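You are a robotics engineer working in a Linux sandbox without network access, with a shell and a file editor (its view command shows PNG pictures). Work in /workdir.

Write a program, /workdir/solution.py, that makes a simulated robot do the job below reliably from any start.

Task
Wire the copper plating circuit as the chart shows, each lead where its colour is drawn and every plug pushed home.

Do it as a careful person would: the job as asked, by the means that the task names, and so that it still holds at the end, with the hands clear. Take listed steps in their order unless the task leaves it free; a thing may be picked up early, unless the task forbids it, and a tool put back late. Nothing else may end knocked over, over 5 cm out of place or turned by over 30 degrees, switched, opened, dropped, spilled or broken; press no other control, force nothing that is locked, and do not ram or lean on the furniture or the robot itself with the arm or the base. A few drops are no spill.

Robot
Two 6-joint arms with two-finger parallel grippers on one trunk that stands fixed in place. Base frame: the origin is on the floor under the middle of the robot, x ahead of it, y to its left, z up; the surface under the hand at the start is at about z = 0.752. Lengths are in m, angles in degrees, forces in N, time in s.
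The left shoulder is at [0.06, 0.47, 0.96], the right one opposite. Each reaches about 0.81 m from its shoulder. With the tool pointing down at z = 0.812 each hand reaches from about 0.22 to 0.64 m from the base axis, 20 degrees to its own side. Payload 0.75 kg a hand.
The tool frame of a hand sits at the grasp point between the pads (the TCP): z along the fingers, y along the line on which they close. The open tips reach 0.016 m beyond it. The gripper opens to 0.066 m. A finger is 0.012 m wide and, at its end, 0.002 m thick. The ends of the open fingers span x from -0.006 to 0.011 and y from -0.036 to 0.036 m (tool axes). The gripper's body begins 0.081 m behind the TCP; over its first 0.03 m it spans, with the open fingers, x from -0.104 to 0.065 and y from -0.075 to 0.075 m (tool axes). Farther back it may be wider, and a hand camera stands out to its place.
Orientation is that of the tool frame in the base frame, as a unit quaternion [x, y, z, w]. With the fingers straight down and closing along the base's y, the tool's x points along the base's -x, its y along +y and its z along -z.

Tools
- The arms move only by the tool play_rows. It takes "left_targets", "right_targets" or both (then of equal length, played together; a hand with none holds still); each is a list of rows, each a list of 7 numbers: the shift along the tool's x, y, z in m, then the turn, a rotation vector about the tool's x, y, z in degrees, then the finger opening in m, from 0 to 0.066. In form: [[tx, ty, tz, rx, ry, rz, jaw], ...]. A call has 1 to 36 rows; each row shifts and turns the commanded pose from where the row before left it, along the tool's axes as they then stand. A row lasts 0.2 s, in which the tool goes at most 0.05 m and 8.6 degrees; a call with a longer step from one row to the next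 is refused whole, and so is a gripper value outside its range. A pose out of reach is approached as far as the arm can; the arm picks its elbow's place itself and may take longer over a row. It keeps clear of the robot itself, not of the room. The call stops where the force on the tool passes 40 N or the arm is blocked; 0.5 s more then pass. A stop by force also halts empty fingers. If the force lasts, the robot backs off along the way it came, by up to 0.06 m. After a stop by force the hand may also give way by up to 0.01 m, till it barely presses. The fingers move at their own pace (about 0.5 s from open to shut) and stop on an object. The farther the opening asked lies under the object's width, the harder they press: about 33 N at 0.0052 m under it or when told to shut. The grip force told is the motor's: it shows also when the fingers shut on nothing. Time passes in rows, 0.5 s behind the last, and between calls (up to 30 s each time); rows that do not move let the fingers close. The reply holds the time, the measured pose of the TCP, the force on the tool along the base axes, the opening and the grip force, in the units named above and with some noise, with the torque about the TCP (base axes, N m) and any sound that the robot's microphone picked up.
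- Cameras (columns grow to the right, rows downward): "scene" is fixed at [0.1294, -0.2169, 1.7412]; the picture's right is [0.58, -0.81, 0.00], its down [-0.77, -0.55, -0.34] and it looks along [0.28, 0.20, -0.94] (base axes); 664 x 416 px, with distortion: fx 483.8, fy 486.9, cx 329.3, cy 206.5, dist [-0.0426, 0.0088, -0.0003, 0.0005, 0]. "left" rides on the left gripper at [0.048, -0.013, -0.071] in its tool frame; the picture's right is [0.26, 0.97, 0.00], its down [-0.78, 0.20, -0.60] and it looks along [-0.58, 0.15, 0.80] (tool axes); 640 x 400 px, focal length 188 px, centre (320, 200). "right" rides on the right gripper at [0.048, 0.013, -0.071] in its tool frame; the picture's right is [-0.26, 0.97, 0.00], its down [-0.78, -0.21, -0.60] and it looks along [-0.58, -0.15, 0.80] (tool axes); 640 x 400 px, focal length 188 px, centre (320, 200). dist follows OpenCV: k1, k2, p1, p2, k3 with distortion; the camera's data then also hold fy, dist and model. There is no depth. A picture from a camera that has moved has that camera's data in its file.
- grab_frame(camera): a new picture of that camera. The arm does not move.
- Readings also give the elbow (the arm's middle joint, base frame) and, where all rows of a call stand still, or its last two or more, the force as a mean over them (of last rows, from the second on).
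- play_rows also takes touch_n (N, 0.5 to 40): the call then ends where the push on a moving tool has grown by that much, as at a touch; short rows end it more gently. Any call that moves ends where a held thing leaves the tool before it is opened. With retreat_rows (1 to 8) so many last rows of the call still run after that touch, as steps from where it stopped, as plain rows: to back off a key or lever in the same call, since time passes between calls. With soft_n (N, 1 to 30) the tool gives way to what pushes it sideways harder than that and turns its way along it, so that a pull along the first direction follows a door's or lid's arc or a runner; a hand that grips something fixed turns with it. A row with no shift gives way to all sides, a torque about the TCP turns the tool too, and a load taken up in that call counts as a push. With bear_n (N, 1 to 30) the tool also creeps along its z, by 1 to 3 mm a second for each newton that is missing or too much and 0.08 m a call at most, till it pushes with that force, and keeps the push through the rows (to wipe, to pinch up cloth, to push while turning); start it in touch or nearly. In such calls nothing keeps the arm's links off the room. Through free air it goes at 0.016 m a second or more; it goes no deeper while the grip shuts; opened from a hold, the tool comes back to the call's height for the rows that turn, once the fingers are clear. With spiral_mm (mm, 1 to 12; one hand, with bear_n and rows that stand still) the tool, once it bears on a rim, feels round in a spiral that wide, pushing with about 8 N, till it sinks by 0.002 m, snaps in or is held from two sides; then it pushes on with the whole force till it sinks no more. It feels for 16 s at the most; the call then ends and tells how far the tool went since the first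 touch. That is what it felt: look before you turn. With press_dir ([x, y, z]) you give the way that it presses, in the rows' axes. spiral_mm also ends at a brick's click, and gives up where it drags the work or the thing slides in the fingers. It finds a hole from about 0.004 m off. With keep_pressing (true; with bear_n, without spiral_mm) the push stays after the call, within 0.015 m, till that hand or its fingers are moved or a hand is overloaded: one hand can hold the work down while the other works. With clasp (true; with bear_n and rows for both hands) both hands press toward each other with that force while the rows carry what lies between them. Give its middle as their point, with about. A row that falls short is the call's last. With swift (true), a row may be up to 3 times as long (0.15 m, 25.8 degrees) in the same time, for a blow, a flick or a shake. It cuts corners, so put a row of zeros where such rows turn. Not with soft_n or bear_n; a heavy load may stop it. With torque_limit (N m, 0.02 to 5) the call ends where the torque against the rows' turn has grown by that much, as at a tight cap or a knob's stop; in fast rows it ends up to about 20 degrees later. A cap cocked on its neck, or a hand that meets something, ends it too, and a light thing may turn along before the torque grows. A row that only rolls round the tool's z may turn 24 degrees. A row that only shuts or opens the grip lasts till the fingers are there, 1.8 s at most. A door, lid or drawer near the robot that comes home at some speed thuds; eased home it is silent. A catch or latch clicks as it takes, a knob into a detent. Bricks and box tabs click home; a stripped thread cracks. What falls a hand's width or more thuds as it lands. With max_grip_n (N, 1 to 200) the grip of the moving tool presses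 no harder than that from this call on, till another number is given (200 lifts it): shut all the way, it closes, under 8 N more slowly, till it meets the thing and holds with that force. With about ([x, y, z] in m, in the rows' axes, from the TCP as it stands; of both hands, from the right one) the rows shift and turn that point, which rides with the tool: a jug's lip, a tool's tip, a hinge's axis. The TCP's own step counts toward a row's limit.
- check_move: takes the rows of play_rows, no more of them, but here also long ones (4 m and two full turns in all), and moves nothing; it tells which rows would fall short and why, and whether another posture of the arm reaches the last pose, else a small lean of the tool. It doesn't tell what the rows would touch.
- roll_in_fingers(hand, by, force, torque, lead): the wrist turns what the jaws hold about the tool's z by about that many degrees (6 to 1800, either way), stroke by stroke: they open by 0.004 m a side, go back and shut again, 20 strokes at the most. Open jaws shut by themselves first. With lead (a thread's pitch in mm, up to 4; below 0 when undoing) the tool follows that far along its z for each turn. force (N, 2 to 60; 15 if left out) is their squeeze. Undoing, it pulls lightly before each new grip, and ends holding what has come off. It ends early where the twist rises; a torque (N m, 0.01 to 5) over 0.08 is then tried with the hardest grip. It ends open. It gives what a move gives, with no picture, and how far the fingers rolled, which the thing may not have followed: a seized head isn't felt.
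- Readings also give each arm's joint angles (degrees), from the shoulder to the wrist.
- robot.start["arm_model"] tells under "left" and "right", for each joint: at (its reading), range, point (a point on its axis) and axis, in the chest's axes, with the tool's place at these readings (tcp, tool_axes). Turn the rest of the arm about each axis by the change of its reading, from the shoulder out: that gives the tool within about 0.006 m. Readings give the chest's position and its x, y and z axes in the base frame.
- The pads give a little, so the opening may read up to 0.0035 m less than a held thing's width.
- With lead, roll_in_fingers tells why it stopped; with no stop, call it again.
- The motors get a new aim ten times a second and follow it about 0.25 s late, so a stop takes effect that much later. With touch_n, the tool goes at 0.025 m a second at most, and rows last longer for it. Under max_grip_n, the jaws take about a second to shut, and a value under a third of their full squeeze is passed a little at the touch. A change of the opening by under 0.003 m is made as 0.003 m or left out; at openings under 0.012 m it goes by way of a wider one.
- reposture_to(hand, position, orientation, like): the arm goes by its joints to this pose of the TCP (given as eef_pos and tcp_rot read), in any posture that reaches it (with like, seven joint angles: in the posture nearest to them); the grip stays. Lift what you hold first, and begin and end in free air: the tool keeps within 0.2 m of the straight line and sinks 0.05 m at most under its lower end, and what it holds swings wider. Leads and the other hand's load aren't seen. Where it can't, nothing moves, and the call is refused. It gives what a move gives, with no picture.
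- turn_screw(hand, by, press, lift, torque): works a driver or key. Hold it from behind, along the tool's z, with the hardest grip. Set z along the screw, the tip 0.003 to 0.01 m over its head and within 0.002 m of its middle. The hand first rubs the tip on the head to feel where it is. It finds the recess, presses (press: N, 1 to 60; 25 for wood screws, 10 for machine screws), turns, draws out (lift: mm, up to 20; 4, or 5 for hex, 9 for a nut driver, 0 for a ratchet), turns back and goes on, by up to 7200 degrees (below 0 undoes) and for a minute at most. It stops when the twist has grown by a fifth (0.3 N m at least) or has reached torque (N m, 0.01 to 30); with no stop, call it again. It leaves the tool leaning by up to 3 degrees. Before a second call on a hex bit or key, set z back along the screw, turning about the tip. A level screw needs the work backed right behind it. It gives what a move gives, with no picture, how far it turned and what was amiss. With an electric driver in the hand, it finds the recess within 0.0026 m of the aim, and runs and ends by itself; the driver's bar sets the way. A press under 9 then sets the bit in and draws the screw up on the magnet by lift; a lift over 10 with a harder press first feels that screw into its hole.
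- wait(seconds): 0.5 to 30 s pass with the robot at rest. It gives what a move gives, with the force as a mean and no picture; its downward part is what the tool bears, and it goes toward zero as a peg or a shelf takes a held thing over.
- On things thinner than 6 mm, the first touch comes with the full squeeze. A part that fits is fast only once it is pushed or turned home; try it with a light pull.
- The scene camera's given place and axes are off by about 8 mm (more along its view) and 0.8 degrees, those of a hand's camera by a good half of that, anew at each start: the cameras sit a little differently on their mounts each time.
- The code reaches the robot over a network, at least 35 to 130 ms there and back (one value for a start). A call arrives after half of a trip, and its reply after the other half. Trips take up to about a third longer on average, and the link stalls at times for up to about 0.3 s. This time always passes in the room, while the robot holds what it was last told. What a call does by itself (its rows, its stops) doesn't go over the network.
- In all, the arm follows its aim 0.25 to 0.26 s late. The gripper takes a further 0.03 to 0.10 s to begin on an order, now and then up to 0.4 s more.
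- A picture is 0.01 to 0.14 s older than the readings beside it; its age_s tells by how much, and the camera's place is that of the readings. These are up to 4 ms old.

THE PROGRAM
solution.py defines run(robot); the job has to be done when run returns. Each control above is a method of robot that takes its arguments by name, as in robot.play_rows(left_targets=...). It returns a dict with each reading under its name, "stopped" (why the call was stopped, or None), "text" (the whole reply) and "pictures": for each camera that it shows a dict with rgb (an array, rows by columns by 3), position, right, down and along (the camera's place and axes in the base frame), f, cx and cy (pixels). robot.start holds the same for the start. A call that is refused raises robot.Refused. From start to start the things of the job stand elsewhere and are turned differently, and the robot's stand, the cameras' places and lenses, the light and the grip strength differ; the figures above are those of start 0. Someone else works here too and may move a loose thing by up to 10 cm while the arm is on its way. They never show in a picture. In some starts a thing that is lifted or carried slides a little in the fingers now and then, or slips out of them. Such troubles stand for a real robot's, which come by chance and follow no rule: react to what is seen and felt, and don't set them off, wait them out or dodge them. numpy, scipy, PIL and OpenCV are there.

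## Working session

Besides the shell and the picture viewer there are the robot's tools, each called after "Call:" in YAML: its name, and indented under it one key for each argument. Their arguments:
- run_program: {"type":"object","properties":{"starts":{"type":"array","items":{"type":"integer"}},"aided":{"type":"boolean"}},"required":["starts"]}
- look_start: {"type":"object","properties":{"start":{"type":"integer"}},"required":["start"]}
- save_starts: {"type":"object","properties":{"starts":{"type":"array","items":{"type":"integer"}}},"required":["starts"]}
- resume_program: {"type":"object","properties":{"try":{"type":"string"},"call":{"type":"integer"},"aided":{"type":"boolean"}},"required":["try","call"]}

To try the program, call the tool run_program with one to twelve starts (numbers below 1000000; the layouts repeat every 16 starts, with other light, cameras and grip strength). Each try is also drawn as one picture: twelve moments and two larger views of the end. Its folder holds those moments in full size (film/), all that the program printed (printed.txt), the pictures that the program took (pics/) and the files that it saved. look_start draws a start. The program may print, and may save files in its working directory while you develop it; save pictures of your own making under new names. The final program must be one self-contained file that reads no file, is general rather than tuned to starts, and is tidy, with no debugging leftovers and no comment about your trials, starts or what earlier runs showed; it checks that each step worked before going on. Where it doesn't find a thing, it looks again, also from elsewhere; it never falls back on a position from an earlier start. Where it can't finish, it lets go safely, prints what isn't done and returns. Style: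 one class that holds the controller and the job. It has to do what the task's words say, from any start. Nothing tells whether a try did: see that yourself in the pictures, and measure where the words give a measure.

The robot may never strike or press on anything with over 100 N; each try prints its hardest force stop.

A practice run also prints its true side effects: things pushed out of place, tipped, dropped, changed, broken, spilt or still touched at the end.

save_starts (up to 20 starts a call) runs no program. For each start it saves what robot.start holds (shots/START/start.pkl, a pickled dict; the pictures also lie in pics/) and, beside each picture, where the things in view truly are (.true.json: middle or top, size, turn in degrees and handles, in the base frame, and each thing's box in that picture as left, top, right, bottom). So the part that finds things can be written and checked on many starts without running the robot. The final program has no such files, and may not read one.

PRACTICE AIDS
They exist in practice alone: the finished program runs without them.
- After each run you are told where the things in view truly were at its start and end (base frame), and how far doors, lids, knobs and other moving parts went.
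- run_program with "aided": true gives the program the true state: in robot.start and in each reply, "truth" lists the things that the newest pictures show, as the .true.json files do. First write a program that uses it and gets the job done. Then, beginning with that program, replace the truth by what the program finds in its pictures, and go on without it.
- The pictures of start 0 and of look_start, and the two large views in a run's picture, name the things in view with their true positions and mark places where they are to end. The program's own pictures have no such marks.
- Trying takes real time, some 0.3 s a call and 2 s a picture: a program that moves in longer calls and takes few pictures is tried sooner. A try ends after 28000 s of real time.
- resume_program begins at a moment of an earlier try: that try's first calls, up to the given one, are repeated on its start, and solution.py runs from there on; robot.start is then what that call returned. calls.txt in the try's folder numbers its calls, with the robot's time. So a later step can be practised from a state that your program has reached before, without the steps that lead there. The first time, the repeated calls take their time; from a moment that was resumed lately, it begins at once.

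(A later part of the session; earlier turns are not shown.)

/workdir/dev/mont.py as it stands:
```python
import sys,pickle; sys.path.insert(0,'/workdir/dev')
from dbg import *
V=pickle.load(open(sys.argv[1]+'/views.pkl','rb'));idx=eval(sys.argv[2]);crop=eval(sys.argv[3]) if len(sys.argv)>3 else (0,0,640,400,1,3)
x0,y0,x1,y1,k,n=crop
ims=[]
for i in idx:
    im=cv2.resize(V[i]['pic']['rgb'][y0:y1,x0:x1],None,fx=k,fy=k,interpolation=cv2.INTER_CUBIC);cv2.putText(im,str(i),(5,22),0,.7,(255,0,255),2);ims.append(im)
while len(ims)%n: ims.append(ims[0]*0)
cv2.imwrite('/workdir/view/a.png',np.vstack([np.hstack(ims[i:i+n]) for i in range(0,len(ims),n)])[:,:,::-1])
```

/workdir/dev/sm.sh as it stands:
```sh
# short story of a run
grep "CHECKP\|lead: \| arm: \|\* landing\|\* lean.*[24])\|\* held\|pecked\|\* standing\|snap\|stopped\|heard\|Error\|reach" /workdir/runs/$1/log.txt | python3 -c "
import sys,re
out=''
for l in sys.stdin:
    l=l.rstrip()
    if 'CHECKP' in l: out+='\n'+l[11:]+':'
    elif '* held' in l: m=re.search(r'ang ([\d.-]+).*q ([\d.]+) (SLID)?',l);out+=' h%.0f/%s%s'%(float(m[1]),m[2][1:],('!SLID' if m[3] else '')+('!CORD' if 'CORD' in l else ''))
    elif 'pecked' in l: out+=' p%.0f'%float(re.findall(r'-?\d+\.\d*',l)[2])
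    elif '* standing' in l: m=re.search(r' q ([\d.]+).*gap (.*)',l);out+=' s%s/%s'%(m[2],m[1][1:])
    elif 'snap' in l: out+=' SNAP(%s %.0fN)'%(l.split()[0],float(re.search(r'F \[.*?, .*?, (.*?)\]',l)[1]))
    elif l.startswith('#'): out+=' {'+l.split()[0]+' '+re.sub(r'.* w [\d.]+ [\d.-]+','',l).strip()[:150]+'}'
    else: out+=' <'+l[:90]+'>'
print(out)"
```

Call:
run_program:
  starts: [168,177,178,169]
  aided: true

```text
start 168: the program ran to its end; ended at 630 s after 476 calls; force stops 0; side effects: none; picture: runs/028_start168/film.png
truly, at the start (base frame, m): red test lead middle [0.474, 0.199, 0.742]; red banana plug middle [0.341, 0.243, 0.747], turned -110.0 degrees; red banana plug middle [0.326, 0.202, 0.747], turned -110.0 degrees; yellow test lead middle [0.456, -0.26, 0.743]; yellow banana plug middle [0.326, -0.195, 0.747], turned -108.0 degrees; yellow banana plug middle [0.312, -0.237, 0.747], turned -108.0 degrees; blue test lead middle [0.583, 0.28, 0.743]; blue banana plug middle [0.447, 0.331, 0.747], turned -102.0 degrees; blue banana plug middle [0.438, 0.288, 0.747], turned -102.0 degrees; black test lead middle [0.585, -0.339, 0.742]; black banana plug middle [0.445, -0.329, 0.747], turned -96.0 degrees; black banana plug middle [0.44, -0.372, 0.747], turned -96.0 degrees; centrifuge rotor middle [0.385, -0.475, 0.761], turned -90.0 degrees
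truly, at the end (base frame, m): red test lead middle [0.595, 0.004, 0.817]; red banana plug middle [0.515, -0.052, 0.81], turned -115.0 degrees; red banana plug middle [0.515, 0.052, 0.835], turned 135.0 degrees; yellow test lead middle [0.495, -0.164, 0.803]; yellow banana plug middle [0.515, -0.11, 0.81], turned -90.0 degrees; yellow banana plug middle [0.376, -0.11, 0.8], turned -89.0 degrees; blue test lead middle [0.447, 0.055, 0.842]; blue banana plug middle [0.376, 0.052, 0.828], turned -45.0 degrees; blue banana plug middle [0.376, -0.052, 0.8], turned -114.0 degrees; black test lead middle [0.501, 0.074, 0.849]; black banana plug middle [0.515, 0.11, 0.838], turned -46.0 degrees; black banana plug middle [0.376, 0.11, 0.828], turned 69.0 degrees; centrifuge rotor middle [0.385, -0.475, 0.761], turned -90.0 degrees; centrifuge lid middle [0.605, -0.475, 0.777], turned -90.0 degrees; red bottle cap middle [0.565, 0.588, 0.76], turned -90.0 degrees; bench centrifuge middle [0.495, -0.675, 0.796], turned -90.0 degrees
 home 8, calls 476, clock 630, real 1393 []

start 177: the program ran to its end; ended at 693 s after 519 calls; force stops 1, the hardest at 41 N; side effects: none; picture: runs/028_start177/film.png
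truly, at the start (base frame, m): red test lead middle [0.535, 0.163, 0.743]; red banana plug middle [0.388, 0.147, 0.747], turned -83.0 degrees; red banana plug middle [0.407, 0.105, 0.747], turned -80.0 degrees; yellow test lead middle [0.487, -0.371, 0.743]; yellow banana plug middle [0.36, -0.3, 0.747], turned -111.0 degrees; yellow banana plug middle [0.345, -0.341, 0.747], turned -111.0 degrees; blue test lead middle [0.531, 0.173, 0.744]; blue banana plug middle [0.415, 0.241, 0.747], turned -102.0 degrees; blue banana plug middle [0.375, 0.193, 0.747], turned -103.0 degrees; black test lead middle [0.454, -0.437, 0.743]; black banana plug middle [0.316, -0.392, 0.747], turned -99.0 degrees; black banana plug middle [0.309, -0.436, 0.747], turned -99.0 degrees; wiring chart middle [0.747, -0.234, 0.873], turned -96.0 degrees; centrifuge rotor middle [0.385, -0.575, 0.761], turned -90.0 degrees
truly, at the end (base frame, m): red test lead middle [0.586, -0.087, 0.824]; red banana plug middle [0.515, -0.152, 0.81], turned -104.0 degrees; red banana plug middle [0.515, -0.048, 0.836], turned 13.0 degrees; yellow test lead middle [0.493, -0.254, 0.802]; yellow banana plug middle [0.515, -0.21, 0.81], turned -90.0 degrees; yellow banana plug middle [0.376, -0.21, 0.8], turned -1.0 degrees; blue test lead middle [0.456, -0.116, 0.832]; blue banana plug middle [0.376, -0.048, 0.828], turned -142.0 degrees; blue banana plug middle [0.376, -0.152, 0.8], turned -129.0 degrees; black test lead middle [0.503, -0.043, 0.853]; black banana plug middle [0.515, 0.01, 0.836], turned -71.0 degrees; black banana plug middle [0.376, 0.01, 0.828], turned -44.0 degrees; centrifuge rotor middle [0.385, -0.575, 0.761], turned -90.0 degrees; centrifuge lid middle [0.605, -0.575, 0.777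], turned -90.0 degrees; red bottle cap middle [0.565, 0.488, 0.76], turned -90.0 degrees; bench centrifuge middle [0.495, -0.775, 0.796], turned -90.0 degrees
 home 8, calls 519, clock 693, real 1506 ['red lead: the left arm was stopped: stopped in row 6 (left hand): the ', 'blue lead: the plug is no longer in anode']

start 178: the program ran to its end; ended at 573 s after 450 calls; force stops 0; side effects: none; picture: runs/028_start178/film.png
truly, at the start (base frame, m): red test lead middle [0.591, 0.305, 0.743]; red banana plug middle [0.452, 0.263, 0.747], turned -64.0 degrees; red banana plug middle [0.471, 0.223, 0.747], turned -65.0 degrees; yellow test lead middle [0.613, -0.201, 0.742]; yellow banana plug middle [0.466, -0.211, 0.747], turned -68.0 degrees; yellow banana plug middle [0.482, -0.252, 0.747], turned -68.0 degrees; blue test lead middle [0.495, 0.3, 0.743]; blue banana plug middle [0.365, 0.33, 0.747], turned -115.0 degrees; blue banana plug middle [0.346, 0.29, 0.747], turned -115.0 degrees; black test lead middle [0.541, -0.289, 0.743]; black banana plug middle [0.397, -0.274, 0.747], turned -87.0 degrees; black banana plug middle [0.399, -0.318, 0.747], turned -87.0 degrees; centrifuge rotor middle [0.385, -0.475, 0.761], turned -90.0 degrees
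truly, at the end (base frame, m): red test lead middle [0.596, 0.002, 0.814]; red banana plug middle [0.515, 0.052, 0.836], turned -153.0 degrees; red banana plug middle [0.515, -0.052, 0.81], turned -115.0 degrees; yellow test lead middle [0.493, -0.156, 0.802]; yellow banana plug middle [0.515, -0.11, 0.81], turned -91.0 degrees; yellow banana plug middle [0.376, -0.11, 0.8], turned 1.0 degrees; blue test lead middle [0.442, 0.043, 0.814]; blue banana plug middle [0.376, 0.052, 0.828], turned -45.0 degrees; blue banana plug middle [0.376, -0.052, 0.8], turned -115.0 degrees; black test lead middle [0.49, 0.072, 0.843]; black banana plug middle [0.515, 0.11, 0.836], turned -62.0 degrees; black banana plug middle [0.376, 0.11, 0.828], turned 118.0 degrees; centrifuge rotor middle [0.385, -0.475, 0.761], turned -90.0 degrees; centrifuge lid middle [0.605, -0.475, 0.777], turned -90.0 degrees; red bottle cap middle [0.565, 0.588, 0.76], turned -90.0 degrees; bench centrifuge middle [0.495, -0.675, 0.796], turned -90.0 degrees
 home 8, calls 450, clock 573, real 1307 []

start 169: the program ran to its end; ended at 818 s after 641 calls; force stops 0; side effects: none; picture: runs/028_start169/film.png
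truly, at the start (base frame, m): red test lead middle [0.536, 0.27, 0.743]; red banana plug middle [0.392, 0.294, 0.747], turned -91.0 degrees; red banana plug middle [0.392, 0.25, 0.747], turned -91.0 degrees; yellow test lead middle [0.566, -0.149, 0.748]; yellow banana plug middle [0.427, -0.156, 0.747], turned -75.0 degrees; yellow banana plug middle [0.438, -0.199, 0.747], turned -75.0 degrees; blue test lead middle [0.559, 0.355, 0.743]; blue banana plug middle [0.422, 0.402, 0.747], turned -100.0 degrees; blue banana plug middle [0.414, 0.359, 0.747], turned -100.0 degrees; black test lead middle [0.503, -0.182, 0.743]; black banana plug middle [0.363, -0.221, 0.747], turned -66.0 degrees; black banana plug middle [0.381, -0.261, 0.747], turned -66.0 degrees; centrifuge rotor middle [0.385, -0.425, 0.761], turned -90.0 degrees
truly, at the end (base frame, m): red test lead middle [0.594, 0.059, 0.818]; red banana plug middle [0.515, 0.102, 0.836], turned -90.0 degrees; red banana plug middle [0.515, -0.002, 0.81], turned -110.0 degrees; yellow test lead middle [0.49, -0.145, 0.751]; yellow banana plug middle [0.335, -0.163, 0.747], turned 87.0 degrees; yellow banana plug middle [0.41, -0.216, 0.747], turned -34.0 degrees; blue test lead middle [0.446, 0.067, 0.824]; blue banana plug middle [0.376, 0.102, 0.828], turned -136.0 degrees; blue banana plug middle [0.376, -0.002, 0.8], turned -94.0 degrees; black test lead middle [0.503, -0.182, 0.742]; black banana plug middle [0.363, -0.221, 0.747], turned -66.0 degrees; black banana plug middle [0.381, -0.261, 0.747], turned -66.0 degrees; centrifuge rotor middle [0.385, -0.425, 0.761], turned -90.0 degrees; centrifuge lid middle [0.605, -0.425, 0.777], turned -90.0 degrees; bench centrifuge middle [0.495, -0.625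, 0.796], turned -90.0 degrees
CRASH KeyError('limit') home 4, calls 641, clock 818, real 1518 ['yellow lead: the pin did not find the hole', 'yellow lead: the pin did not find the hole', 'yellow lead: the plug is not where it was', 'yellow lead: the plug is not where it was', 'black lead: no plug was found within reach']
```

```bash
cd /workdir; for s in 168 169 177 178; do echo "== $s"; sh dev/sm.sh 028_start$s; done
```

```text
== 168

red 6: h53/.66 <  * landing [-70. 240.   0.]> h54/.57 h58/.62 h58/.60 p-4 SNAP(#38 14N) s0.6/.63
red 42: h54/.66 h54/.46 h56/.44 h58/.47 p-5 SNAP(#73 15N) s0.7/.60
yellow 77: h54/.67 <  * landing [ -70. -250.    0.]> h55/.51 h56/.52 h58/.52 p2 p2 p-4 SNAP(#120 14N) s1.1/.68
yellow 124: h53/.65 h52/.40 h53/.45 h53/.48 p-5 SNAP(#151 11N) s0.7/.57
blue 155: h54/.50 h54/.57 h54/.55 h54/.53 p-5 SNAP(#189 16N) s1.4/.45
blue 193: h61/.62 h63/.46!CORD h63/.47 h61/.50 p-5 SNAP(#222 12N) s0.8/.55
black 226: h53/.71 h53/.61 h54/.60 h53/.62 p1 p1 p2 p1 h54/.61 p1 p1 p1 p1 h54/.62 p2 p1 p2 p2 h54/.59 p1 p-5 s8.2/.85
black 328: s7.6/.62 s8.1/.59 h54/.66 h54/.62 h54/.63 h54/.66!CORD h55/.62 h57/.63 h56/.60 p-1 p-6 SNAP(#374 28N) s2.9/.76
black 378: h77/.72!SLID h52/.71!SLID h50/.66 h50/.65 h51/.69 p2 p2 p2 p2 h52/.61 p2 p-4 s9.3/.68
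black 453: s8.7/.67 s5.5/.53 SNAP(#465 15N) s0.3/.58
== 169

red 6: h52/.65 h52/.45 h52/.56 h52/.56 p-4 SNAP(#33 12N) s0.9/.61
red 37: h68/.67 h52/.66 h51/.51 h51/.55 h51/.56 p-5 SNAP(#75 13N) s0.7/.63
yellow 79: h66/.54 <  * landing [ -70. -250.    0.]> h67/.48 h66/.45 h66/.44 p-1 p-1 p-1 p-0 h66/.46 p-1 p-1 p-1 p-0 h65/.49 p-0 p-1 p-1 p-1 h65/.47 p-1 p-0 p-0 p-2 h67/.50 <yellow lead: the pin did not find the hole>
yellow 221: h55/.50 <  * landing [ -40. -300.    0.]> h56/.48 h62/.50!CORD h64/.42 p-3 p-3 p-3 p-3 h67/.39 p-3 p-3 p-3 p-3 h68/.40 p-3 p-3 p-3 p-3 h68/.37 p-3 p-3 p-3 p-3 h81/.42!SLID <yellow lead: the pin did not find the hole>
yellow 395: <yellow lead: the plug is not where it was>
yellow 424: <yellow lead: the plug is not where it was>
blue 453: h54/.54 h55/.49 h54/.47 h55/.47 p-5 SNAP(#483 15N) s0.9/.50
blue 487: h57/.62 h58/.44 h58/.47 h58/.46 p-1 p-1 p-4 SNAP(#529 18N) s0.8/.55
black 533: <black lead: no plug was found within reach>
black 558: <black lead: no plug was found within reach>
black 584: <black lead: no plug was found within reach>
black 610: <black lead: no plug was found within reach> <    if s.robot.n>s.limit: raise KeyError('limit')> <KeyError: 'limit'>
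== 177

red 6: h54/.65 <  * landing [-70. 240.   0.]> h55/.46 h55/.48 h56/.52 p-4 s7.1/.64
red 39: s7.4/.67 s7.0/.68 h52/.45 h50/.51 h52/.53 h52/.53 p-5 SNAP(#73 18N) s0.5/.56
red 77: h81/.58 h68/.68!SLID h66/.57 {#104 stopped in row 6 (left hand): the force on the tool passed its limit at 41 N (the readings are from after the stop); the commanded pose is now the mea} <red lead: the left arm was stopped: stopped in row 6 (left hand): the force on the tool pa>
red 111: h61/.59!SLID h63/.41 h66/.47 h66/.50 p0 p-5 SNAP(#149 15N) s0.5/.60
yellow 153: h54/.57 <  * landing [ -70. -250.    0.]> h56/.50 h56/.52 h56/.52 p-5 SNAP(#185 8N) s1.1/.68
yellow 189: h51/.50 h53/.41 h53/.41 h52/.46 p-1 p-6 SNAP(#222 15N) s2.1/.54
blue 226: h53/.56 <  * landing [-70. 250.   0.]> h54/.58 h53/.54 h52/.55 p-4 SNAP(#263 17N) s0.8/.43
blue 267: h94/.45 h62/.55!SLID h60/.43 h62/.42 h58/.42 p-2 p-2 p-2 p-2 h57/.41 p-6 s2.8/.03
blue 339: s5.0/.03 s4.1/.03 <blue lead: the plug is no longer in anode>
blue 344: h52/.49 h54/.47 h54/.50 h54/.52 p-5 SNAP(#376 16N) s1.8/.52
black 380: h57/.58 <  * landing [ -70. -250.    0.]> h57/.67 h58/.65 h57/.64 p1 p0 p-0 p1 h56/.68 p-5 SNAP(#453 19N) s-0.3/.79
black 457: h70/.59 h53/.62 h56/.58 h55/.60 h55/.64 p-5 SNAP(#509 20N) s-0.9/.62
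== 178

red 6: h55/.69 <  * landing [-70. 240.   0.]> h55/.68 h56/.67 h56/.69 p-4 SNAP(#39 15N) s0.8/.62
red 43: h66/.68 h65/.54 h65/.55 h65/.55 p-5 SNAP(#73 9N) s-0.7/.52
yellow 77: h70/.58 h54/.59 <  * landing [ -70. -230.    0.]> h53/.60 h54/.54 h54/.54 p1 p-5 SNAP(#126 16N) s0.7/.67
yellow 130: h58/.57 h60/.41 h61/.39 h60/.41 p-4 SNAP(#160 15N) s0.2/.55
blue 164: h54/.58 <  * landing [-70. 250.   0.]> h55/.54 h55/.55 h55/.55 p-4 SNAP(#198 14N) s1.3/.49
blue 202: h78/.62 h54/.64!SLID h54/.57 h53/.52 h54/.53 p-5 s7.9/.55
blue 242: s7.6/.62 s8.3/.52 SNAP(#258 14N) s1.5/.59
black 262: h57/.60 h58/.61 h59/.58 h59/.58 p0 p0 p-0 p-0 h59/.62 p-5 s7.7/.73
black 320: s0.7/.52 s8.0/.60 h53/.67!CORD h54/.58 h54/.62 h55/.64 p-0 p-0 p-0 p-0 h54/.61 p-0 p0 p-4 SNAP(#384 14N) s0.5/.74
black 388: h79/.58 h47/.57!SLID h49/.57 h54/.58 h56/.60 p-0 p-4 SNAP(#440 24N) s0.1/.66
```

```bash
cd /workdir; awk '/CHECKPOINT black 226/,/CHECKPOINT black 328/' runs/028_start168/log.txt | grep -v "press" | cut -c1-210 | grep -v "^#.*right [0-9]* t" | head -70
```

```text
CHECKPOINT black 226
#227 left 25 t 319.0 at [-100.7  359.3  284.8] lag [ 0.3  0.9 -0.4 -0.6 -0.3  0.5] F [5.3, -1.8, 1.5] w 0.0281 0.0   
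#229 look 56 right True q 0.48 n 228 s 0.3 [ 0.2 -0.2  0.8] [-0.   0.   0.1]
       truth  ; tool pitch 20.0 
  * seen black [ -35.5 -329.4    6.6] yaw -3.9 pitch -0.3 q 0.79 sh 1.00 like 1.00 0 0.02
  * seen black [ -39.9 -373.3    6.6] yaw -5.0 pitch -0.4 q 0.64 sh 0.56 like 0.66 0 0.03
  * lean (53, 0)
#231 look 57 right True q 0.49 n 60 s 0.1 [ 0.2 -0.  -0.1] [0.1 0.  0. ]
       truth bla [ -23.5 -329.     7. ] yaw -5 tilt 90 ; tool pitch 36.8 
  * hover black [ -36.8 -328.8    6.3] yaw -4.9 pitch -0.2 q 0.79 sh 1.00 like 0.98 black [ -36.8 -328.7    6.3] yaw -5.1 pitch 0.5 q 0.79 sh 1.00 like 0.98
  * lean (53, 0)
#233 look 58 right False None
       truth bla [ -23.5 -329.     7. ] yaw -5 tilt 90 | bla [ -28.5 -372.     7. ] yaw -6 tilt 90 ; tool pitch 37.4 
  * hover black [ -37.1 -329.6    6.5] yaw -4.6 pitch -0.2 q 0.81 sh 1.00 like 1.00 black [ -37.1 -329.6    6.8] yaw -4.6 pitch 0.3 q 0.81 sh 1.00 like 1.00
#237 look 59 right False None
       truth bla [ -23.5 -329.     7. ] yaw -5 tilt 90 | bla [ -28.5 -372.     7. ] yaw -6 tilt 90 ; tool pitch 36.8 
  * hover black [ -37.2 -329.5    6.6] yaw -4.5 pitch -0.2 q 0.76 sh 1.00 like 0.93 black [ -37.2 -329.4    6.7] yaw -4.6 pitch 0.3 q 0.76 sh 1.00 like 0.93
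  * aside [-0.3]
  * expected black [15.4 -0.  22.2] ang 53.0 lean 0.0 q 0.00
#240 look 60 right True q 0.54 n 73 s 0.1 [ 0.3 -0.1 -0.2] [0.1 0.1 0. ]
       truth bla [ -25.5 -327.    65. ] yaw -4 tilt 90 | bla [ -28.5 -372.     7. ] yaw -6 tilt 90 ; tool pitch 37.0 held centre [ -27.1 -328.1   64.9]
  * held black [15.9 -0.1 22.1] ang 53.0 lean -0.1 q 0.71  0.71 0.71 
#242 look 61 right True q 0.36 n 410 s 2.0 [ 1.7 -0.7  0. ] [0.2 0.2 0.2]
       truth bla [-93.5 114.  146. ] yaw 25 tilt 1 ; tool pitch 53.2 held centre [-92.9 111.7 147.8]
  * held black [16.2  0.1 21.3] ang 53.2 lean 0.1 q 0.61  0.61 0.61 
#244 look 62 right True q 0.33 n 418 s 1.6 [ 1.5 -0.5 -0.8] [0.1 0.1 0.2]
       truth blu [-92.5  52.   88. ] yaw 45 tilt 0 | bla [-93.5 114.  124. ] yaw 25 tilt 0 ; tool pitch 53.4 held centre [-94.6 112.3 126.3]
  * held black [16.  -0.  21.9] ang 53.7 lean 0.3 q 0.60  0.60 0.60 
#246 look 63 right True q 0.35 n 367 s 1.1 [ 1.2 -0.3 -0. ] [0.  0.1 0.2]
       truth blu [-92.5  52.   88. ] yaw 45 tilt 0 | bla [-91.5 113.  109. ] yaw 30 tilt 1 ; tool pitch 53.3 held centre [-92.4 111.  111.2]
  * held black [16.2  0.1 21.3] ang 52.9 lean -0.0 q 0.62  0.62 0.61 
  * peck [-1.  -0.5  0. ] [-0.5 -0.5  2.3] lag [ 0.1 -0.4  0.2 -0.1  0.5 -0.1] F [-3.0, -6.1, 1.2] 0.0122
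  * pecked [0.  0.2 1.4]
  * peck [-1.5 -0.5  0. ] [-0.6 -0.3  1.3] lag [-0.2 -0.6 -0.5 -0.5  0.5  0.3] F [0.6, 0.3, 3.0] 0.0122
  * pecked [-0.5 -0.4  1.2]
  * peck [-2. -1.  0.] [-1.6  0.   1.5] lag [-0.1 -0.5 -0.6 -0.4  0.5  0.1] F [-0.3, -3.0, 6.3] 0.0122
  * pecked [-1.5 -0.1  1.5]
  * peck [-2.  -1.5  0. ] [-1.2 -1.2  3.5] lag [ 0.1  0.4 -0.5 -0.5  0.4  0.4] F [0.9, 1.1, 0.1] 0.0122
  * pecked [-2.2 -2.1  1.2]
#269 look 64 right True q 0.38 n 373 s 1.2 [ 1.3 -0.   0. ] [0.1 0.1 0.2]
       truth blu [-92.5  52.   88. ] yaw 45 tilt 0 | bla [-93.5 109.  108. ] yaw 29 tilt 2 ; tool pitch 52.4 held centre [-95.  107.  110.3]
  * held black [16.3  0.  21.3] ang 54.3 lean 0.3 q 0.61  0.61 0.62 
  * peck [-2.  -0.5  0. ] [-1.5 -0.8  1.2] lag [-0.2 -0.6 -0.2 -0.9  0.4  0.6] F [-0.6, 0.4, 3.4] 0.0122
  * pecked [-1.6 -0.7  1.1]
  * peck [ 0.5 -1.   0. ] [ 2.2 -1.2  2.4] lag [ 0.1 -0.4 -0.5 -0.4  0.8  0.1] F [0.6, 2.0, 2.2] 0.0122
  * pecked [ 2.2 -1.4  1.1]
  * peck [0.5 0.5 0. ] [0.4 2.1 1.4] lag [-0.2 -0.4  0.4 -0.8  0.3  0.6] F [-2.0, -7.0, 1.7] 0.0122
  * pecked [0.3 2.7 1.2]
  * peck [ 0. -1.  0.] [ 1.3 -1.4  2.7] lag [ 0.1  0.2 -0.4 -0.4  0.4  0.5] F [0.2, 1.7, 0.8] 0.0122
  * pecked [ 0.6 -2.3  0.8]
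#292 look 65 right True q 0.38 n 371 s 0.8 [1.2 0.  0.1] [0.  0.1 0.2]
       truth blu [-92.5  52.   88. ] yaw 45 tilt 0 | bla [-92.5 109.  108. ] yaw 30 tilt 2 ; tool pitch 53.6 held centre [-93.9 107.3 110.8]
  * held black [16.4  0.  21. ] ang 53.7 lean -0.2 q 0.62  0.62 0.63 
  * peck [0. 0. 0.] [1.4 1.1 2.5] lag [ 0.1 -0.3 -0.7 -0.3  0.8  0.3] F [1.0, 2.1, 1.7] 0.0122
  * pecked [1.4 1.1 1.5]
  * peck [-1.5  0.   0. ] [-0.8 -0.4  1.5] lag [-0.2 -0.6 -0.9  0.2  0.7 -0.6] F [-0.9, -1.9, 5.8] 0.0122
  * pecked [-0.7 -0.1  1.4]
  * peck [-2.5 -0.5  0. ] [-1.7 -0.5  1.7] lag [-0.1 -0.6 -0.6 -0.4  0.6  0.1] F [0.0, 0.2, 4.6] 0.0122
  * pecked [-1.7 -0.5  1.5]
  * peck [-3.  -0.5  0. ] [-3.5  0.4  1.5] lag [ 0.  -0.7 -0.4 -0.3  0.3 -0.1] F [-1.1, -0.7, 4.2] 0.0122
  * pecked [-3.4  0.4  1.5]
#311 look 66 right True q 0.38 n 365 s 1.0 [ 0.8 -0.   0.1] [0.1 0.1 0.2]
       truth blu [-92.5  52.   88. ] yaw 45 tilt 0 | bla [-94.5 111.  108. ] yaw 30 tilt 1 ; tool pitch 53.1 held centre [-96.4 109.  111.1]
  * held black [16.1 -0.  21.6] ang 54.0 lean 0.1 q 0.59  0.59 0.59 
  * peck [ 0.  -0.5  0. ] [2.  0.  1.4] lag [-0.1 -0.5 -0.6 -0.4  0.5  0.2] F [-0.4, 0.2, 3.4] 0.0122
  * pecked [2.  0.1 1.4]
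  * peck [-0.5 -1.   0. ] [ 0.8 -0.8  3.9] lag [-0.2  0.4 -0.8 -0.1  0.7 -0.2] F [0.3, 3.0, 1.2] 0.0122
  * pecked [-0.2 -2.2 -4.7]
#328 look 67 right True q 0.41 n 411 s 0.4 [ 0.8 -0.1  0.1] [ 0.  -0.   0.1]
       truth blu [-92.5  52.   88. ] yaw 45 tilt 0 | bla [-92.5 110.   94. ] yaw 30 tilt 1 ; tool pitch 53.7 
```

```bash
cd /workdir; awk '/CHECKPOINT yellow 79/,/CHECKPOINT yellow 221/' runs/028_start169/log.txt | grep -v "press" | cut -c1-210 | grep -v "^#.*right [0-9]* t" | head -70
```

```text
CHECKPOINT yellow 79
#80 left 20 t 105.8 at [-19.7 256.4 169.5] lag [-0.2 -0.6  0.3 -0.2 -0.5 -0.5] F [-7.3, 2.7, -0.7] w 0.066 0.0   
#81 look 22 left True q 0.66 n 137 s 0.3 [-0.5 -0.4  0.2] [-0.1 -0.1 -0. ]
       truth  ; tool pitch 19.9 
#82 left 7 t 107.9 at [ 30.4 299.4 167.1] lag [-0.1 -0.1 -0.7 -0.7  0.4  0.1] F [1.5, -0.6, 1.8] w 0.066 0.0   
#83 look 23 left True q 0.42 n 103 s 0.9 [-1.2  0.3 -0. ] [ 0.  -0.1 -0.1]
       truth  ; tool pitch 5.6 
#84 left 10 t 110.6 at [-103.2  338.1  147.4] lag [-0.2 -0.5 -0.2 -0.4 -0.2 -0. ] F [1.1, -0.8, 2.4] w 0.066 0.1   
#85 look 24 left False None
       truth  ; tool pitch 20.7 
#86 left 14 t 114.1 at [-39.4  78.5 216.5] lag [ 0.2  0.2 -0.4 -0.   0.2  0.2] F [-8.3, 6.0, -2.3] w 0.066 0.0   
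#87 look 25 left True q 0.58 n 531 s 1.1 [-0.  -0.1 -1.1] [0.2 0.2 0.2]
       truth  ; tool pitch 10.7 
  * seen yellow [ -52.6 -214.1    6.6] yaw 15.2 pitch -0.1 q 0.71 sh 1.00 like 0.98 0 0.00
#88 left 13 t 117.6 at [-101.6  359.9  282.6] lag [ 0.2  1.1 -0.2 -0.8  0.2  0.1] F [5.5, -0.5, 1.8] w 0.066 0.2   
  * lean (65, 0)
#90 look 26 right False q 0.24 n 224 s 0.1 [ 0.1 -0.2 -0.3] [-0.  -0.2 -0.1]
       truth yel [ -41.5 -206.     7. ] yaw 15 tilt 90 ; tool pitch 25.1 
  * hover yellow [ -51.7 -211.6    6.7] yaw 15.1 pitch -0.3 q 0.71 sh 1.00 like 0.99 yellow [ -51.6 -211.6    6.6] yaw 15.2 pitch 0.1 q 0.71 sh 1.00 like 0.99
  * lean (65, 0)
#92 look 27 right False q 0.16 n 97 s 0.1 [-0.4  0.1  0.2] [-0.  -0.  -0.1]
       truth yel [ -41.5 -206.     7. ] yaw 15 tilt 90 | yel [ -30.5 -249.     7. ] yaw 15 tilt 90 ; tool pitch 24.8 
  * hover yellow [ -51.7 -212.     7.3] yaw 15.2 pitch -0.5 q 0.72 sh 1.00 like 0.97 yellow [ -51.7 -212.     7.3] yaw 15.1 pitch -0.1 q 0.72 sh 1.00 like 0.97
#96 look 28 right False None
       truth yel [ -41.5 -206.     7. ] yaw 15 tilt 90 | yel [ -30.5 -249.     7. ] yaw 15 tilt 90 ; tool pitch 24.5 
  * hover yellow [ -51.9 -212.2    7.9] yaw 15.3 pitch -0.8 q 0.74 sh 1.00 like 0.91 yellow [ -51.9 -212.3    7.5] yaw 15.1 pitch -0.2 q 0.72 sh 1.00 like 0.95
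  * aside [-0.7]
  * expected yellow [17.7 -0.  18.5] ang 65.0 lean -0.0 q 0.00
#99 look 29 right True q 0.28 n 186 s 0.2 [-0.3 -1.2  0.5] [ 0.  -0.1  0.1]
       truth yel [ -40.5 -205.    67. ] yaw 14 tilt 91 | yel [ -30.5 -249.     7. ] yaw 15 tilt 90 ; tool pitch 24.6 held centre [ -40.7 -208.    66.8]
  * held yellow [18.6  0.5 17.2] ang 65.8 lean 0.8 q 0.54  0.54 0.54 
  * landing [ -70. -250.    0.]
#104 look 30 right False q 0.21 n 372 s 0.3 [-1.1  0.3  1.3] [-0.7 -0.  -0.1]
       truth yel [  49.5 -107.   129. ] yaw 64 tilt 1 ; tool pitch 65.6 held centre [  47.9 -112.5  128.8]
  * held yellow [19.2  0.6 16.2] ang 66.9 lean 1.0 q 0.48  0.48 0.48 
#106 look 31 right False q 0.23 n 335 s 0.6 [-2.  -0.4  2.4] [-0.7  0.  -0.1]
       truth red [ 46.5 -52.   70. ] yaw -20 tilt 0 | yel [  48.5 -106.   109. ] yaw 65 tilt 1 ; tool pitch 66.8 held centre [  46.2 -111.8  108.9]
  * held yellow [19.2  0.6 16.1] ang 66.5 lean 0.9 q 0.45  0.45 0.41 
#108 look 32 right False q 0.22 n 324 s 0.6 [-2.  -0.4  2.6] [-0.7  0.1 -0.2]
       truth red [ 46.5 -52.   70. ] yaw -20 tilt 0 | yel [  51.5 -106.    99. ] yaw 64 tilt 1 ; tool pitch 66.5 held centre [  48.6 -112.5   98.4]
  * held yellow [19.2  0.5 16.2] ang 65.6 lean 0.6 q 0.44  0.44 0.43 
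  * peck [-0.5 -1.   0. ] [-0.7 -0.9  0.9] lag [ 0.  -0.6 -0.2 -0.3 -0.3  0.8] F [-0.9, -0.5, 2.7] 0.0121
  * pecked [-0.4 -0.  -0.6]
  * peck [-1.  -1.5  0. ] [-2.9 -1.4 -0.3] lag [ 0.2 -0.5 -0.1 -0.5 -0.1  0.9] F [-1.8, -1.1, 1.6] 0.0121
  * pecked [-2.3 -0.8 -0.8]
  * peck [-0.5 -2.   0. ] [ 0.4 -1.4  2.9] lag [ 0.5 -0.8  0.4  0.6 -0.4 -0.2] F [-2.8, -2.3, 3.2] 0.0121
  * pecked [ 0.9 -2.2 -0.7]
  * peck [-1. -2.  0.] [-2.6 -1.8  0.2] lag [ 0.1 -0.6 -0.4 -0.4 -0.2  0.9] F [-0.5, 0.1, 1.4] 0.0121
  * pecked [-2.2 -1.6 -0.3]
#133 look 33 right False q 0.22 n 338 s 0.6 [-2.2  0.1  2.5] [-0.6  0.2 -0.2]
       truth red [ 46.5 -52.   70. ] yaw -20 tilt 0 | yel [  47.5 -108.   100. ] yaw 64 tilt 1 ; tool pitch 65.7 held centre [  44.9 -114.3   99.2]
  * held yellow [19.1  0.3 16.4] ang 66.4 lean -0.1 q 0.46  0.46 0.40 
  * peck [ 0. -1.  0.] [ 0.2 -0.1  3. ] lag [ 0.3 -0.8 -0.4 -0.6 -0.5  0.8] F [-0.8, -0.6, 2.1] 0.0121
  * pecked [ 0.5 -1.6 -0.8]
  * peck [0. 0. 0.] [0.2 1.6 2.7] lag [-0.  -0.7  0.1 -0.9 -0.3  1.2] F [-3.3, -2.5, 2.2] 0.0121
  * pecked [-0.2  1.9 -0.7]
  * peck [-1.  -1.5  0. ] [-0.2 -1.4  2. ] lag [ 0.1 -0.6  0.2 -0.9 -0.3  1.1] F [-3.3, -3.2, 2.9] 0.0121
  * pecked [ 0.7 -1.2 -0.7]
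  * peck [-1. -2.  0.] [-2.6 -1.5  0.4] lag [ 0.2 -0.6 -0.1 -0.  -0.1  0.4] F [-1.3, -1.6, 2.6] 0.0121
  * pecked [-2.7 -1.6 -0.4]
#162 look 34 right False q 0.24 n 329 s 0.9 [-2.4 -0.6  3. ] [-0.8  0.  -0.1]
       truth red [ 46.5 -52.   70. ] yaw -20 tilt 0 | yel [  48.5 -108.    98. ] yaw 64 tilt 0 ; tool pitch 66.2 held centre [  45.2 -113.7   97.7]
  * held yellow [18.6  0.3 17.4] ang 65.3 lean -0.2 q 0.49  0.49 0.43 
  * peck [-0.5 -0.5  0. ] [-0.7  0.9  1.5] lag [ 0.  -0.6 -0.5 -0.  -0.2  0.3] F [0.8, 0.1, 1.8] 0.0121
  * pecked [-1.5 -0.1 -0.5]
  * peck [-1. -2.  0.] [-2.  -2.2 -0.2] lag [ 0.1 -0.5 -0.3 -0.5 -0.1  0.6] F [-2.0, 0.1, 1.1] 0.0121
  * pecked [-1.5 -2.1 -1.3]
  * peck [0.5 0.5 0. ] [1.  1.8 2.2] lag [-0.  -0.6 -0.6 -0.7 -0.5  0.9] F [0.0, 0.9, 2.1] 0.0121
  * pecked [-1.5  2.  -0.6]
  * peck [0.5 0.  0. ] [ 0.1 -0.5  0.2] lag [ 0.2 -0.7  0.5  0.  -0.2  0.5] F [-3.6, -2.7, 2.3] 0.0121
```

```bash
cd /workdir; head -14 runs/028_start169/log.txt | cut -c1-220; grep "look.*right" runs/028_start169/log.txt | cut -c1-100 | head -60 | awk '{print $3,$5,$7,$9,$11}' | tr '\n' '|'; python3 dev/mont.py runs/028_start169 "[0,26,30,32]" "(0,0,640,400,1,2)"
```

```text
  * board right 0.8148599685466067 {np.float64(5.551115123125783e-17): np.float64(96.18216775697051), np.float64(0.08000000000000007): np.float64(98.16602988755899)}
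  * board left 0.7332899062666502 {np.float64(-0.07999999999999996): np.float64(186.90274056794345), np.float64(5.551115123125783e-17): np.float64(199.96164364402145), np.float64(0.08000000000000007): np.float64(198.5791
#1 left 9 t 5.8 at [-101.4  359.   283.1] lag [ 0.   0.9 -0.1 -0.4 -0.   0.1] F [5.9, -1.3, 1.7] w 0.066 0.0   
#2 right 9 t 8.2 at [ -21.1 -258.2  169.8] lag [ 0.2 -0.6 -0.5  0.3 -0.1  0.1] F [-0.2, -0.3, 1.3] w 0.066 0.1   
#3 look 0 right True q 0.31 n 220 s 1.3 [-0.4 -4.   2.7] [-0.2 -0.1 -0.2]
       truth  ; tool pitch 20.2 
#4 right 10 t 11.1 at [-101.1 -362.8  285.4] lag [-0.3  0.6 -0.1  0.6  0.  -0.4] F [4.0, 1.6, 1.7] w 0.066 0.0   
#5 left 10 t 13.7 at [-20.4 258.6 169. ] lag [ 0.1 -0.7  0.5 -0.2 -0.4  0. ] F [-7.1, 2.8, -0.8] w 0.066 0.0   
#6 look 1 left True q 0.63 n 133 s 1.1 [-1.8 -4.   1.2] [-0.   0.1  0.4]
       truth  ; tool pitch 20.1 
CHECKPOINT red 6
#7 left 3 t 15.3 at [-20.  258.6 170. ] lag [-0.2 -0.6  0.3 -0.5 -0.2  0. ] F [-6.5, 2.8, -0.4] w 0.066 0.0   
#8 look 2 left True q 0.65 n 135 s 0.1 [-0.7 -0.6 -0.1] [-0.1  0.1  0. ]
       truth  ; tool pitch 20.1 
0 True 0.31 220 1.3|26 False 0.24 224 0.1|27 False 0.16 97 0.1|28 False   |29 True 0.28 186 0.2|30 False 0.21 372 0.3|31 False 0.23 335 0.6|32 False 0.22 324 0.6|33 False 0.22 338 0.6|34 False 0.24 329 0.9|35 False 0.22 340 0.4|36 False 0.23 342 0.5|37 True 0.31 219 0.3|38 True 0.34 160 0.5|39 True 0.27 112 0.2|40 True 0.37 561 0.1|41 True 0.48 337 0.5|42 True 0.48 472 0.2|47 True 0.30 166 0.0|48 True 0.25 81 0.1|49 False   |50 True 0.32 164 0.0|51 True 0.32 179 0.8|52 True 0.29 221 0.7|53 False 0.24 345 1.6|54 False 0.24 354 1.7|55 False 0.26 318 1.5|56 False 0.24 305 1.6|57 False 0.25 309 1.6|58 True 0.31 222 0.2|59 True 0.27 157 0.0|60 True 0.32 111 0.1|61 True 0.39 561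 0.1|62 True 0.50 350 0.4|63 True 0.47 460 0.1|70 False   |71 True 0.28 219 0.2|72 True 0.29 156 0.2|73 False 0.24 111 0.1|74 True 0.43 558 0.1|75 True 0.50 339 0.2|76 True 0.52 458 0.3|83 False   |108 True 0.30 224 0.2|109 True 0.33 160 0.6|110 False 0.24 113 0.1|111 True 0.40 562 0.1|112 True 0.49 324 0.3|113 True 0.44 516 0.1|120 True 0.32 224 0.4|121 True 0.33 158 0.6|122 True 0.25 112 0.1|123 True 0.37 562 0.1|124 True 0.45 349 0.3|125 True 0.49 514 0.0|132 True 0.29 226 0.4|133 True 0.29 159 0.1|134 True 0.29 112 0.0|135 True 0.40 558 0.0|136 True 0.45 342 0.2|
```

View /workdir/view/a.png

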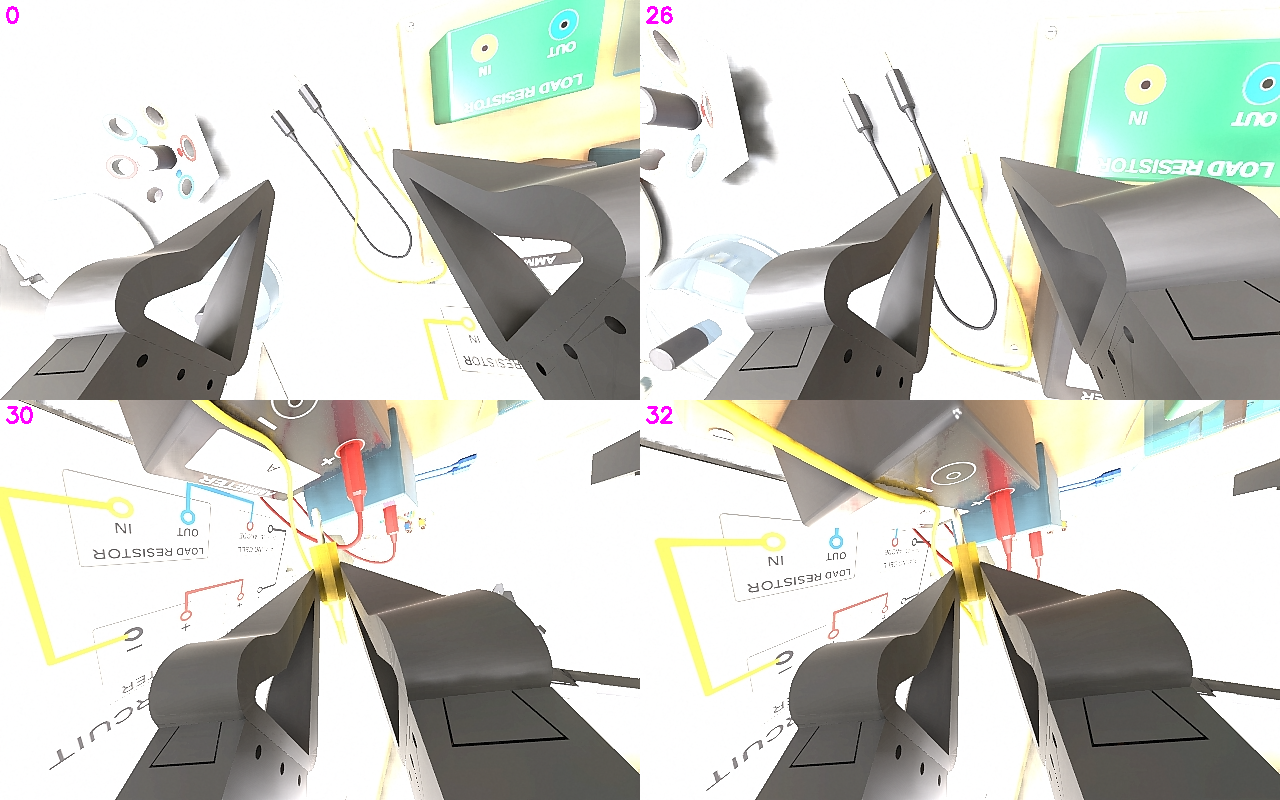

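```bash
cd /workdir; ls shots | tr '\n' ' '; cat > dev/t47.py <<'E'
import sys,glob,cv2,numpy as np,re
out=[]
for d in sorted(glob.glob('shots/*'))+sorted(glob.glob('runs/*')):
    n=int(re.findall(r'\d+',d)[-1])
    if any(o[0]==n for o in out): continue
    r=[n]
    for h in('left','right'):
        f=glob.glob(d+'/pics/000_%s.png'%h)
        if not f: break
        im=cv2.imread(f[0])[:130]
        r+=[int(np.percentile(im.mean(2),70)),round((im.min(2)>250).mean(),2)]
    if len(r)==5: out.append(r)
print(len(out));print(sorted((o[1],o[2],o[0],'l') for o in out)[:5], sorted([(o[1],o[2],o[0],'l') for o in out]+[(o[3],o[4],o[0],'r') for o in out])[-25:])
print(np.percentile([o[1] for o in out]+[o[3] for o in out],[0,2,5,10,25,50,75,90,95,98,100]))
print(sorted([(o[1],o[2],o[0],'l') for o in out]+[(o[3],o[4],o[0],'r') for o in out])[:10])
E
python3 dev/t47.py
```

```text
0 1 10 11 12 13 14 15 2 3 4 5 6 7 8 9 52
[(114, np.float64(0.0), 154, 'l'), (115, np.float64(0.0), 168, 'l'), (118, np.float64(0.0), 151, 'l'), (120, np.float64(0.0), 130, 'l'), (123, np.float64(0.0), 5, 'l')] [(170, np.float64(0.0), 9, 'r'), (170, np.float64(0.0), 145, 'r'), (170, np.float64(0.0), 148, 'r'), (173, np.float64(0.0), 178, 'r'), (175, np.float64(0.0), 160, 'r'), (175, np.float64(0.05), 11, 'l'), (176, np.float64(0.0), 15, 'r'), (177, np.float64(0.01), 165, 'l'), (179, np.float64(0.0), 1, 'r'), (179, np.float64(0.0), 100, 'r'), (186, np.float64(0.0), 150, 'r'), (190, np.float64(0.0), 157, 'r'), (192, np.float64(0.05), 165, 'r'), (193, np.float64(0.05), 0, 'r'), (199, np.float64(0.04), 13, 'r'), (203, np.float64(0.0), 177, 'r'), (206, np.float64(0.0), 8, 'r'), (207, np.float64(0.0), 106, 'r'), (211, np.float64(0.02), 108, 'r'), (214, np.float64(0.0), 166, 'r'), (216, np.float64(0.16), 14, 'l'),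 (219, np.float64(0.06), 11, 'r'), (225, np.float64(0.06), 6, 'r'), (230, np.float64(0.04), 12, 'r'), (255, np.float64(0.85), 169, 'r')]
[114.   118.06 123.   127.3  137.   148.5  169.   197.2  213.55 224.64
 255.  ]
[(114, np.float64(0.0), 154, 'l'), (115, np.float64(0.0), 168, 'l'), (118, np.float64(0.0), 151, 'l'), (119, np.float64(0.0), 131, 'r'), (120, np.float64(0.0), 130, 'l'), (123, np.float64(0.0), 5, 'l'), (123, np.float64(0.0), 146, 'l'), (124, np.float64(0.0), 10, 'l'), (124, np.float64(0.0), 145, 'l'), (126, np.float64(0.0), 10, 'r')]
```

Call:
save_starts:
  starts: [1000,1001,1002,1003,1004,1005,1006,1007,1008,1009,1010,1011,1012,1013,1014,1015,1016,1017,1018,1019]

```text
shots/1000: start.pkl, pics/000_scene.true.json, pics/000_right.true.json, pics/000_left.true.json
shots/1001: start.pkl, pics/000_scene.true.json, pics/000_right.true.json, pics/000_left.true.json
shots/1002: start.pkl, pics/000_scene.true.json, pics/000_right.true.json, pics/000_left.true.json
shots/1003: start.pkl, pics/000_scene.true.json, pics/000_right.true.json, pics/000_left.true.json
shots/1004: start.pkl, pics/000_scene.true.json, pics/000_right.true.json, pics/000_left.true.json
shots/1005: start.pkl, pics/000_scene.true.json, pics/000_right.true.json, pics/000_left.true.json
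shots/1006: start.pkl, pics/000_scene.true.json, pics/000_right.true.json, pics/000_left.true.json
shots/1007: start.pkl, pics/000_scene.true.json, pics/000_right.true.json, pics/000_left.true.json
shots/1008: start.pkl, pics/000_scene.true.json, pics/000_right.true.json, pics/000_left.true.json
shots/1009: start.pkl, pics/000_scene.true.json, pics/000_right.true.json, pics/000_left.true.json
shots/1010: start.pkl, pics/000_scene.true.json, pics/000_right.true.json, pics/000_left.true.json
shots/1011: start.pkl, pics/000_scene.true.json, pics/000_right.true.json, pics/000_left.true.json
shots/1012: start.pkl, pics/000_scene.true.json, pics/000_right.true.json, pics/000_left.true.json
shots/1013: start.pkl, pics/000_scene.true.json, pics/000_right.true.json, pics/000_left.true.json
shots/1014: start.pkl, pics/000_scene.true.json, pics/000_right.true.json, pics/000_left.true.json
shots/1015: start.pkl, pics/000_scene.true.json, pics/000_right.true.json, pics/000_left.true.json
shots/1016: start.pkl, pics/000_scene.true.json, pics/000_right.true.json, pics/000_left.true.json
shots/1017: start.pkl, pics/000_scene.true.json, pics/000_right.true.json, pics/000_left.true.json
shots/1018: start.pkl, pics/000_scene.true.json, pics/000_right.true.json, pics/000_left.true.json
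shots/1019: start.pkl, pics/000_scene.true.json, pics/000_right.true.json, pics/000_left.true.json
```

Call:
save_starts:
  starts: [1020,1021,1022,1023,1024,1025,1026,1027,1028,1029,1030,1031,1032,1033,1034,1035,1036,1037,1038,1039]

```text
shots/1020: start.pkl, pics/000_scene.true.json, pics/000_right.true.json, pics/000_left.true.json
shots/1021: start.pkl, pics/000_scene.true.json, pics/000_right.true.json, pics/000_left.true.json
shots/1022: start.pkl, pics/000_scene.true.json, pics/000_right.true.json, pics/000_left.true.json
shots/1023: start.pkl, pics/000_scene.true.json, pics/000_right.true.json, pics/000_left.true.json
shots/1024: start.pkl, pics/000_scene.true.json, pics/000_right.true.json, pics/000_left.true.json
shots/1025: start.pkl, pics/000_scene.true.json, pics/000_right.true.json, pics/000_left.true.json
shots/1026: start.pkl, pics/000_scene.true.json, pics/000_right.true.json, pics/000_left.true.json
shots/1027: start.pkl, pics/000_scene.true.json, pics/000_right.true.json, pics/000_left.true.json
shots/1028: start.pkl, pics/000_scene.true.json, pics/000_right.true.json, pics/000_left.true.json
shots/1029: start.pkl, pics/000_scene.true.json, pics/000_right.true.json, pics/000_left.true.json
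shots/1030: start.pkl, pics/000_scene.true.json, pics/000_right.true.json, pics/000_left.true.json
shots/1031: start.pkl, pics/000_scene.true.json, pics/000_right.true.json, pics/000_left.true.json
shots/1032: start.pkl, pics/000_scene.true.json, pics/000_right.true.json, pics/000_left.true.json
shots/1033: start.pkl, pics/000_scene.true.json, pics/000_right.true.json, pics/000_left.true.json
shots/1034: start.pkl, pics/000_scene.true.json, pics/000_right.true.json, pics/000_left.true.json
shots/1035: start.pkl, pics/000_scene.true.json, pics/000_right.true.json, pics/000_left.true.json
shots/1036: start.pkl, pics/000_scene.true.json, pics/000_right.true.json, pics/000_left.true.json
shots/1037: start.pkl, pics/000_scene.true.json, pics/000_right.true.json, pics/000_left.true.json
shots/1038: start.pkl, pics/000_scene.true.json, pics/000_right.true.json, pics/000_left.true.json
shots/1039: start.pkl, pics/000_scene.true.json, pics/000_right.true.json, pics/000_left.true.json
```

Call:
save_starts:
  starts: [1040,1041,1042,1043,1044,1045,1046,1047,1048,1049,1050,1051,1052,1053,1054,1055,1056,1057,1058,1059]

```text
shots/1040: start.pkl, pics/000_scene.true.json, pics/000_right.true.json, pics/000_left.true.json
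shots/1041: start.pkl, pics/000_scene.true.json, pics/000_right.true.json, pics/000_left.true.json
shots/1042: start.pkl, pics/000_scene.true.json, pics/000_right.true.json, pics/000_left.true.json
shots/1043: start.pkl, pics/000_scene.true.json, pics/000_right.true.json, pics/000_left.true.json
shots/1044: start.pkl, pics/000_scene.true.json, pics/000_right.true.json, pics/000_left.true.json
shots/1045: start.pkl, pics/000_scene.true.json, pics/000_right.true.json, pics/000_left.true.json
shots/1046: start.pkl, pics/000_scene.true.json, pics/000_right.true.json, pics/000_left.true.json
shots/1047: start.pkl, pics/000_scene.true.json, pics/000_right.true.json, pics/000_left.true.json
shots/1048: start.pkl, pics/000_scene.true.json, pics/000_right.true.json, pics/000_left.true.json
shots/1049: start.pkl, pics/000_scene.true.json, pics/000_right.true.json, pics/000_left.true.json
shots/1050: start.pkl, pics/000_scene.true.json, pics/000_right.true.json, pics/000_left.true.json
shots/1051: start.pkl, pics/000_scene.true.json, pics/000_right.true.json, pics/000_left.true.json
shots/1052: start.pkl, pics/000_scene.true.json, pics/000_right.true.json, pics/000_left.true.json
shots/1053: start.pkl, pics/000_scene.true.json, pics/000_right.true.json, pics/000_left.true.json
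shots/1054: start.pkl, pics/000_scene.true.json, pics/000_right.true.json, pics/000_left.true.json
shots/1055: start.pkl, pics/000_scene.true.json, pics/000_right.true.json, pics/000_left.true.json
shots/1056: start.pkl, pics/000_scene.true.json, pics/000_right.true.json, pics/000_left.true.json
shots/1057: start.pkl, pics/000_scene.true.json, pics/000_right.true.json, pics/000_left.true.json
shots/1058: start.pkl, pics/000_scene.true.json, pics/000_right.true.json, pics/000_left.true.json
shots/1059: start.pkl, pics/000_scene.true.json, pics/000_right.true.json, pics/000_left.true.json
```

Call:
save_starts:
  starts: [1060,1061,1062,1063,1064,1065,1066,1067,1068,1069,1070,1071,1072,1073,1074,1075,1076,1077,1078,1079]

```text
shots/1060: start.pkl, pics/000_scene.true.json, pics/000_right.true.json, pics/000_left.true.json
shots/1061: start.pkl, pics/000_scene.true.json, pics/000_right.true.json, pics/000_left.true.json
shots/1062: start.pkl, pics/000_scene.true.json, pics/000_right.true.json, pics/000_left.true.json
shots/1063: start.pkl, pics/000_scene.true.json, pics/000_right.true.json, pics/000_left.true.json
shots/1064: start.pkl, pics/000_scene.true.json, pics/000_right.true.json, pics/000_left.true.json
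shots/1065: start.pkl, pics/000_scene.true.json, pics/000_right.true.json, pics/000_left.true.json
shots/1066: start.pkl, pics/000_scene.true.json, pics/000_right.true.json, pics/000_left.true.json
shots/1067: start.pkl, pics/000_scene.true.json, pics/000_right.true.json, pics/000_left.true.json
shots/1068: start.pkl, pics/000_scene.true.json, pics/000_right.true.json, pics/000_left.true.json
shots/1069: start.pkl, pics/000_scene.true.json, pics/000_right.true.json, pics/000_left.true.json
shots/1070: start.pkl, pics/000_scene.true.json, pics/000_right.true.json, pics/000_left.true.json
shots/1071: start.pkl, pics/000_scene.true.json, pics/000_right.true.json, pics/000_left.true.json
shots/1072: start.pkl, pics/000_scene.true.json, pics/000_right.true.json, pics/000_left.true.json
shots/1073: start.pkl, pics/000_scene.true.json, pics/000_right.true.json, pics/000_left.true.json
shots/1074: start.pkl, pics/000_scene.true.json, pics/000_right.true.json, pics/000_left.true.json
shots/1075: start.pkl, pics/000_scene.true.json, pics/000_right.true.json, pics/000_left.true.json
shots/1076: start.pkl, pics/000_scene.true.json, pics/000_right.true.json, pics/000_left.true.json
shots/1077: start.pkl, pics/000_scene.true.json, pics/000_right.true.json, pics/000_left.true.json
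shots/1078: start.pkl, pics/000_scene.true.json, pics/000_right.true.json, pics/000_left.true.json
shots/1079: start.pkl, pics/000_scene.true.json, pics/000_right.true.json, pics/000_left.true.json
```

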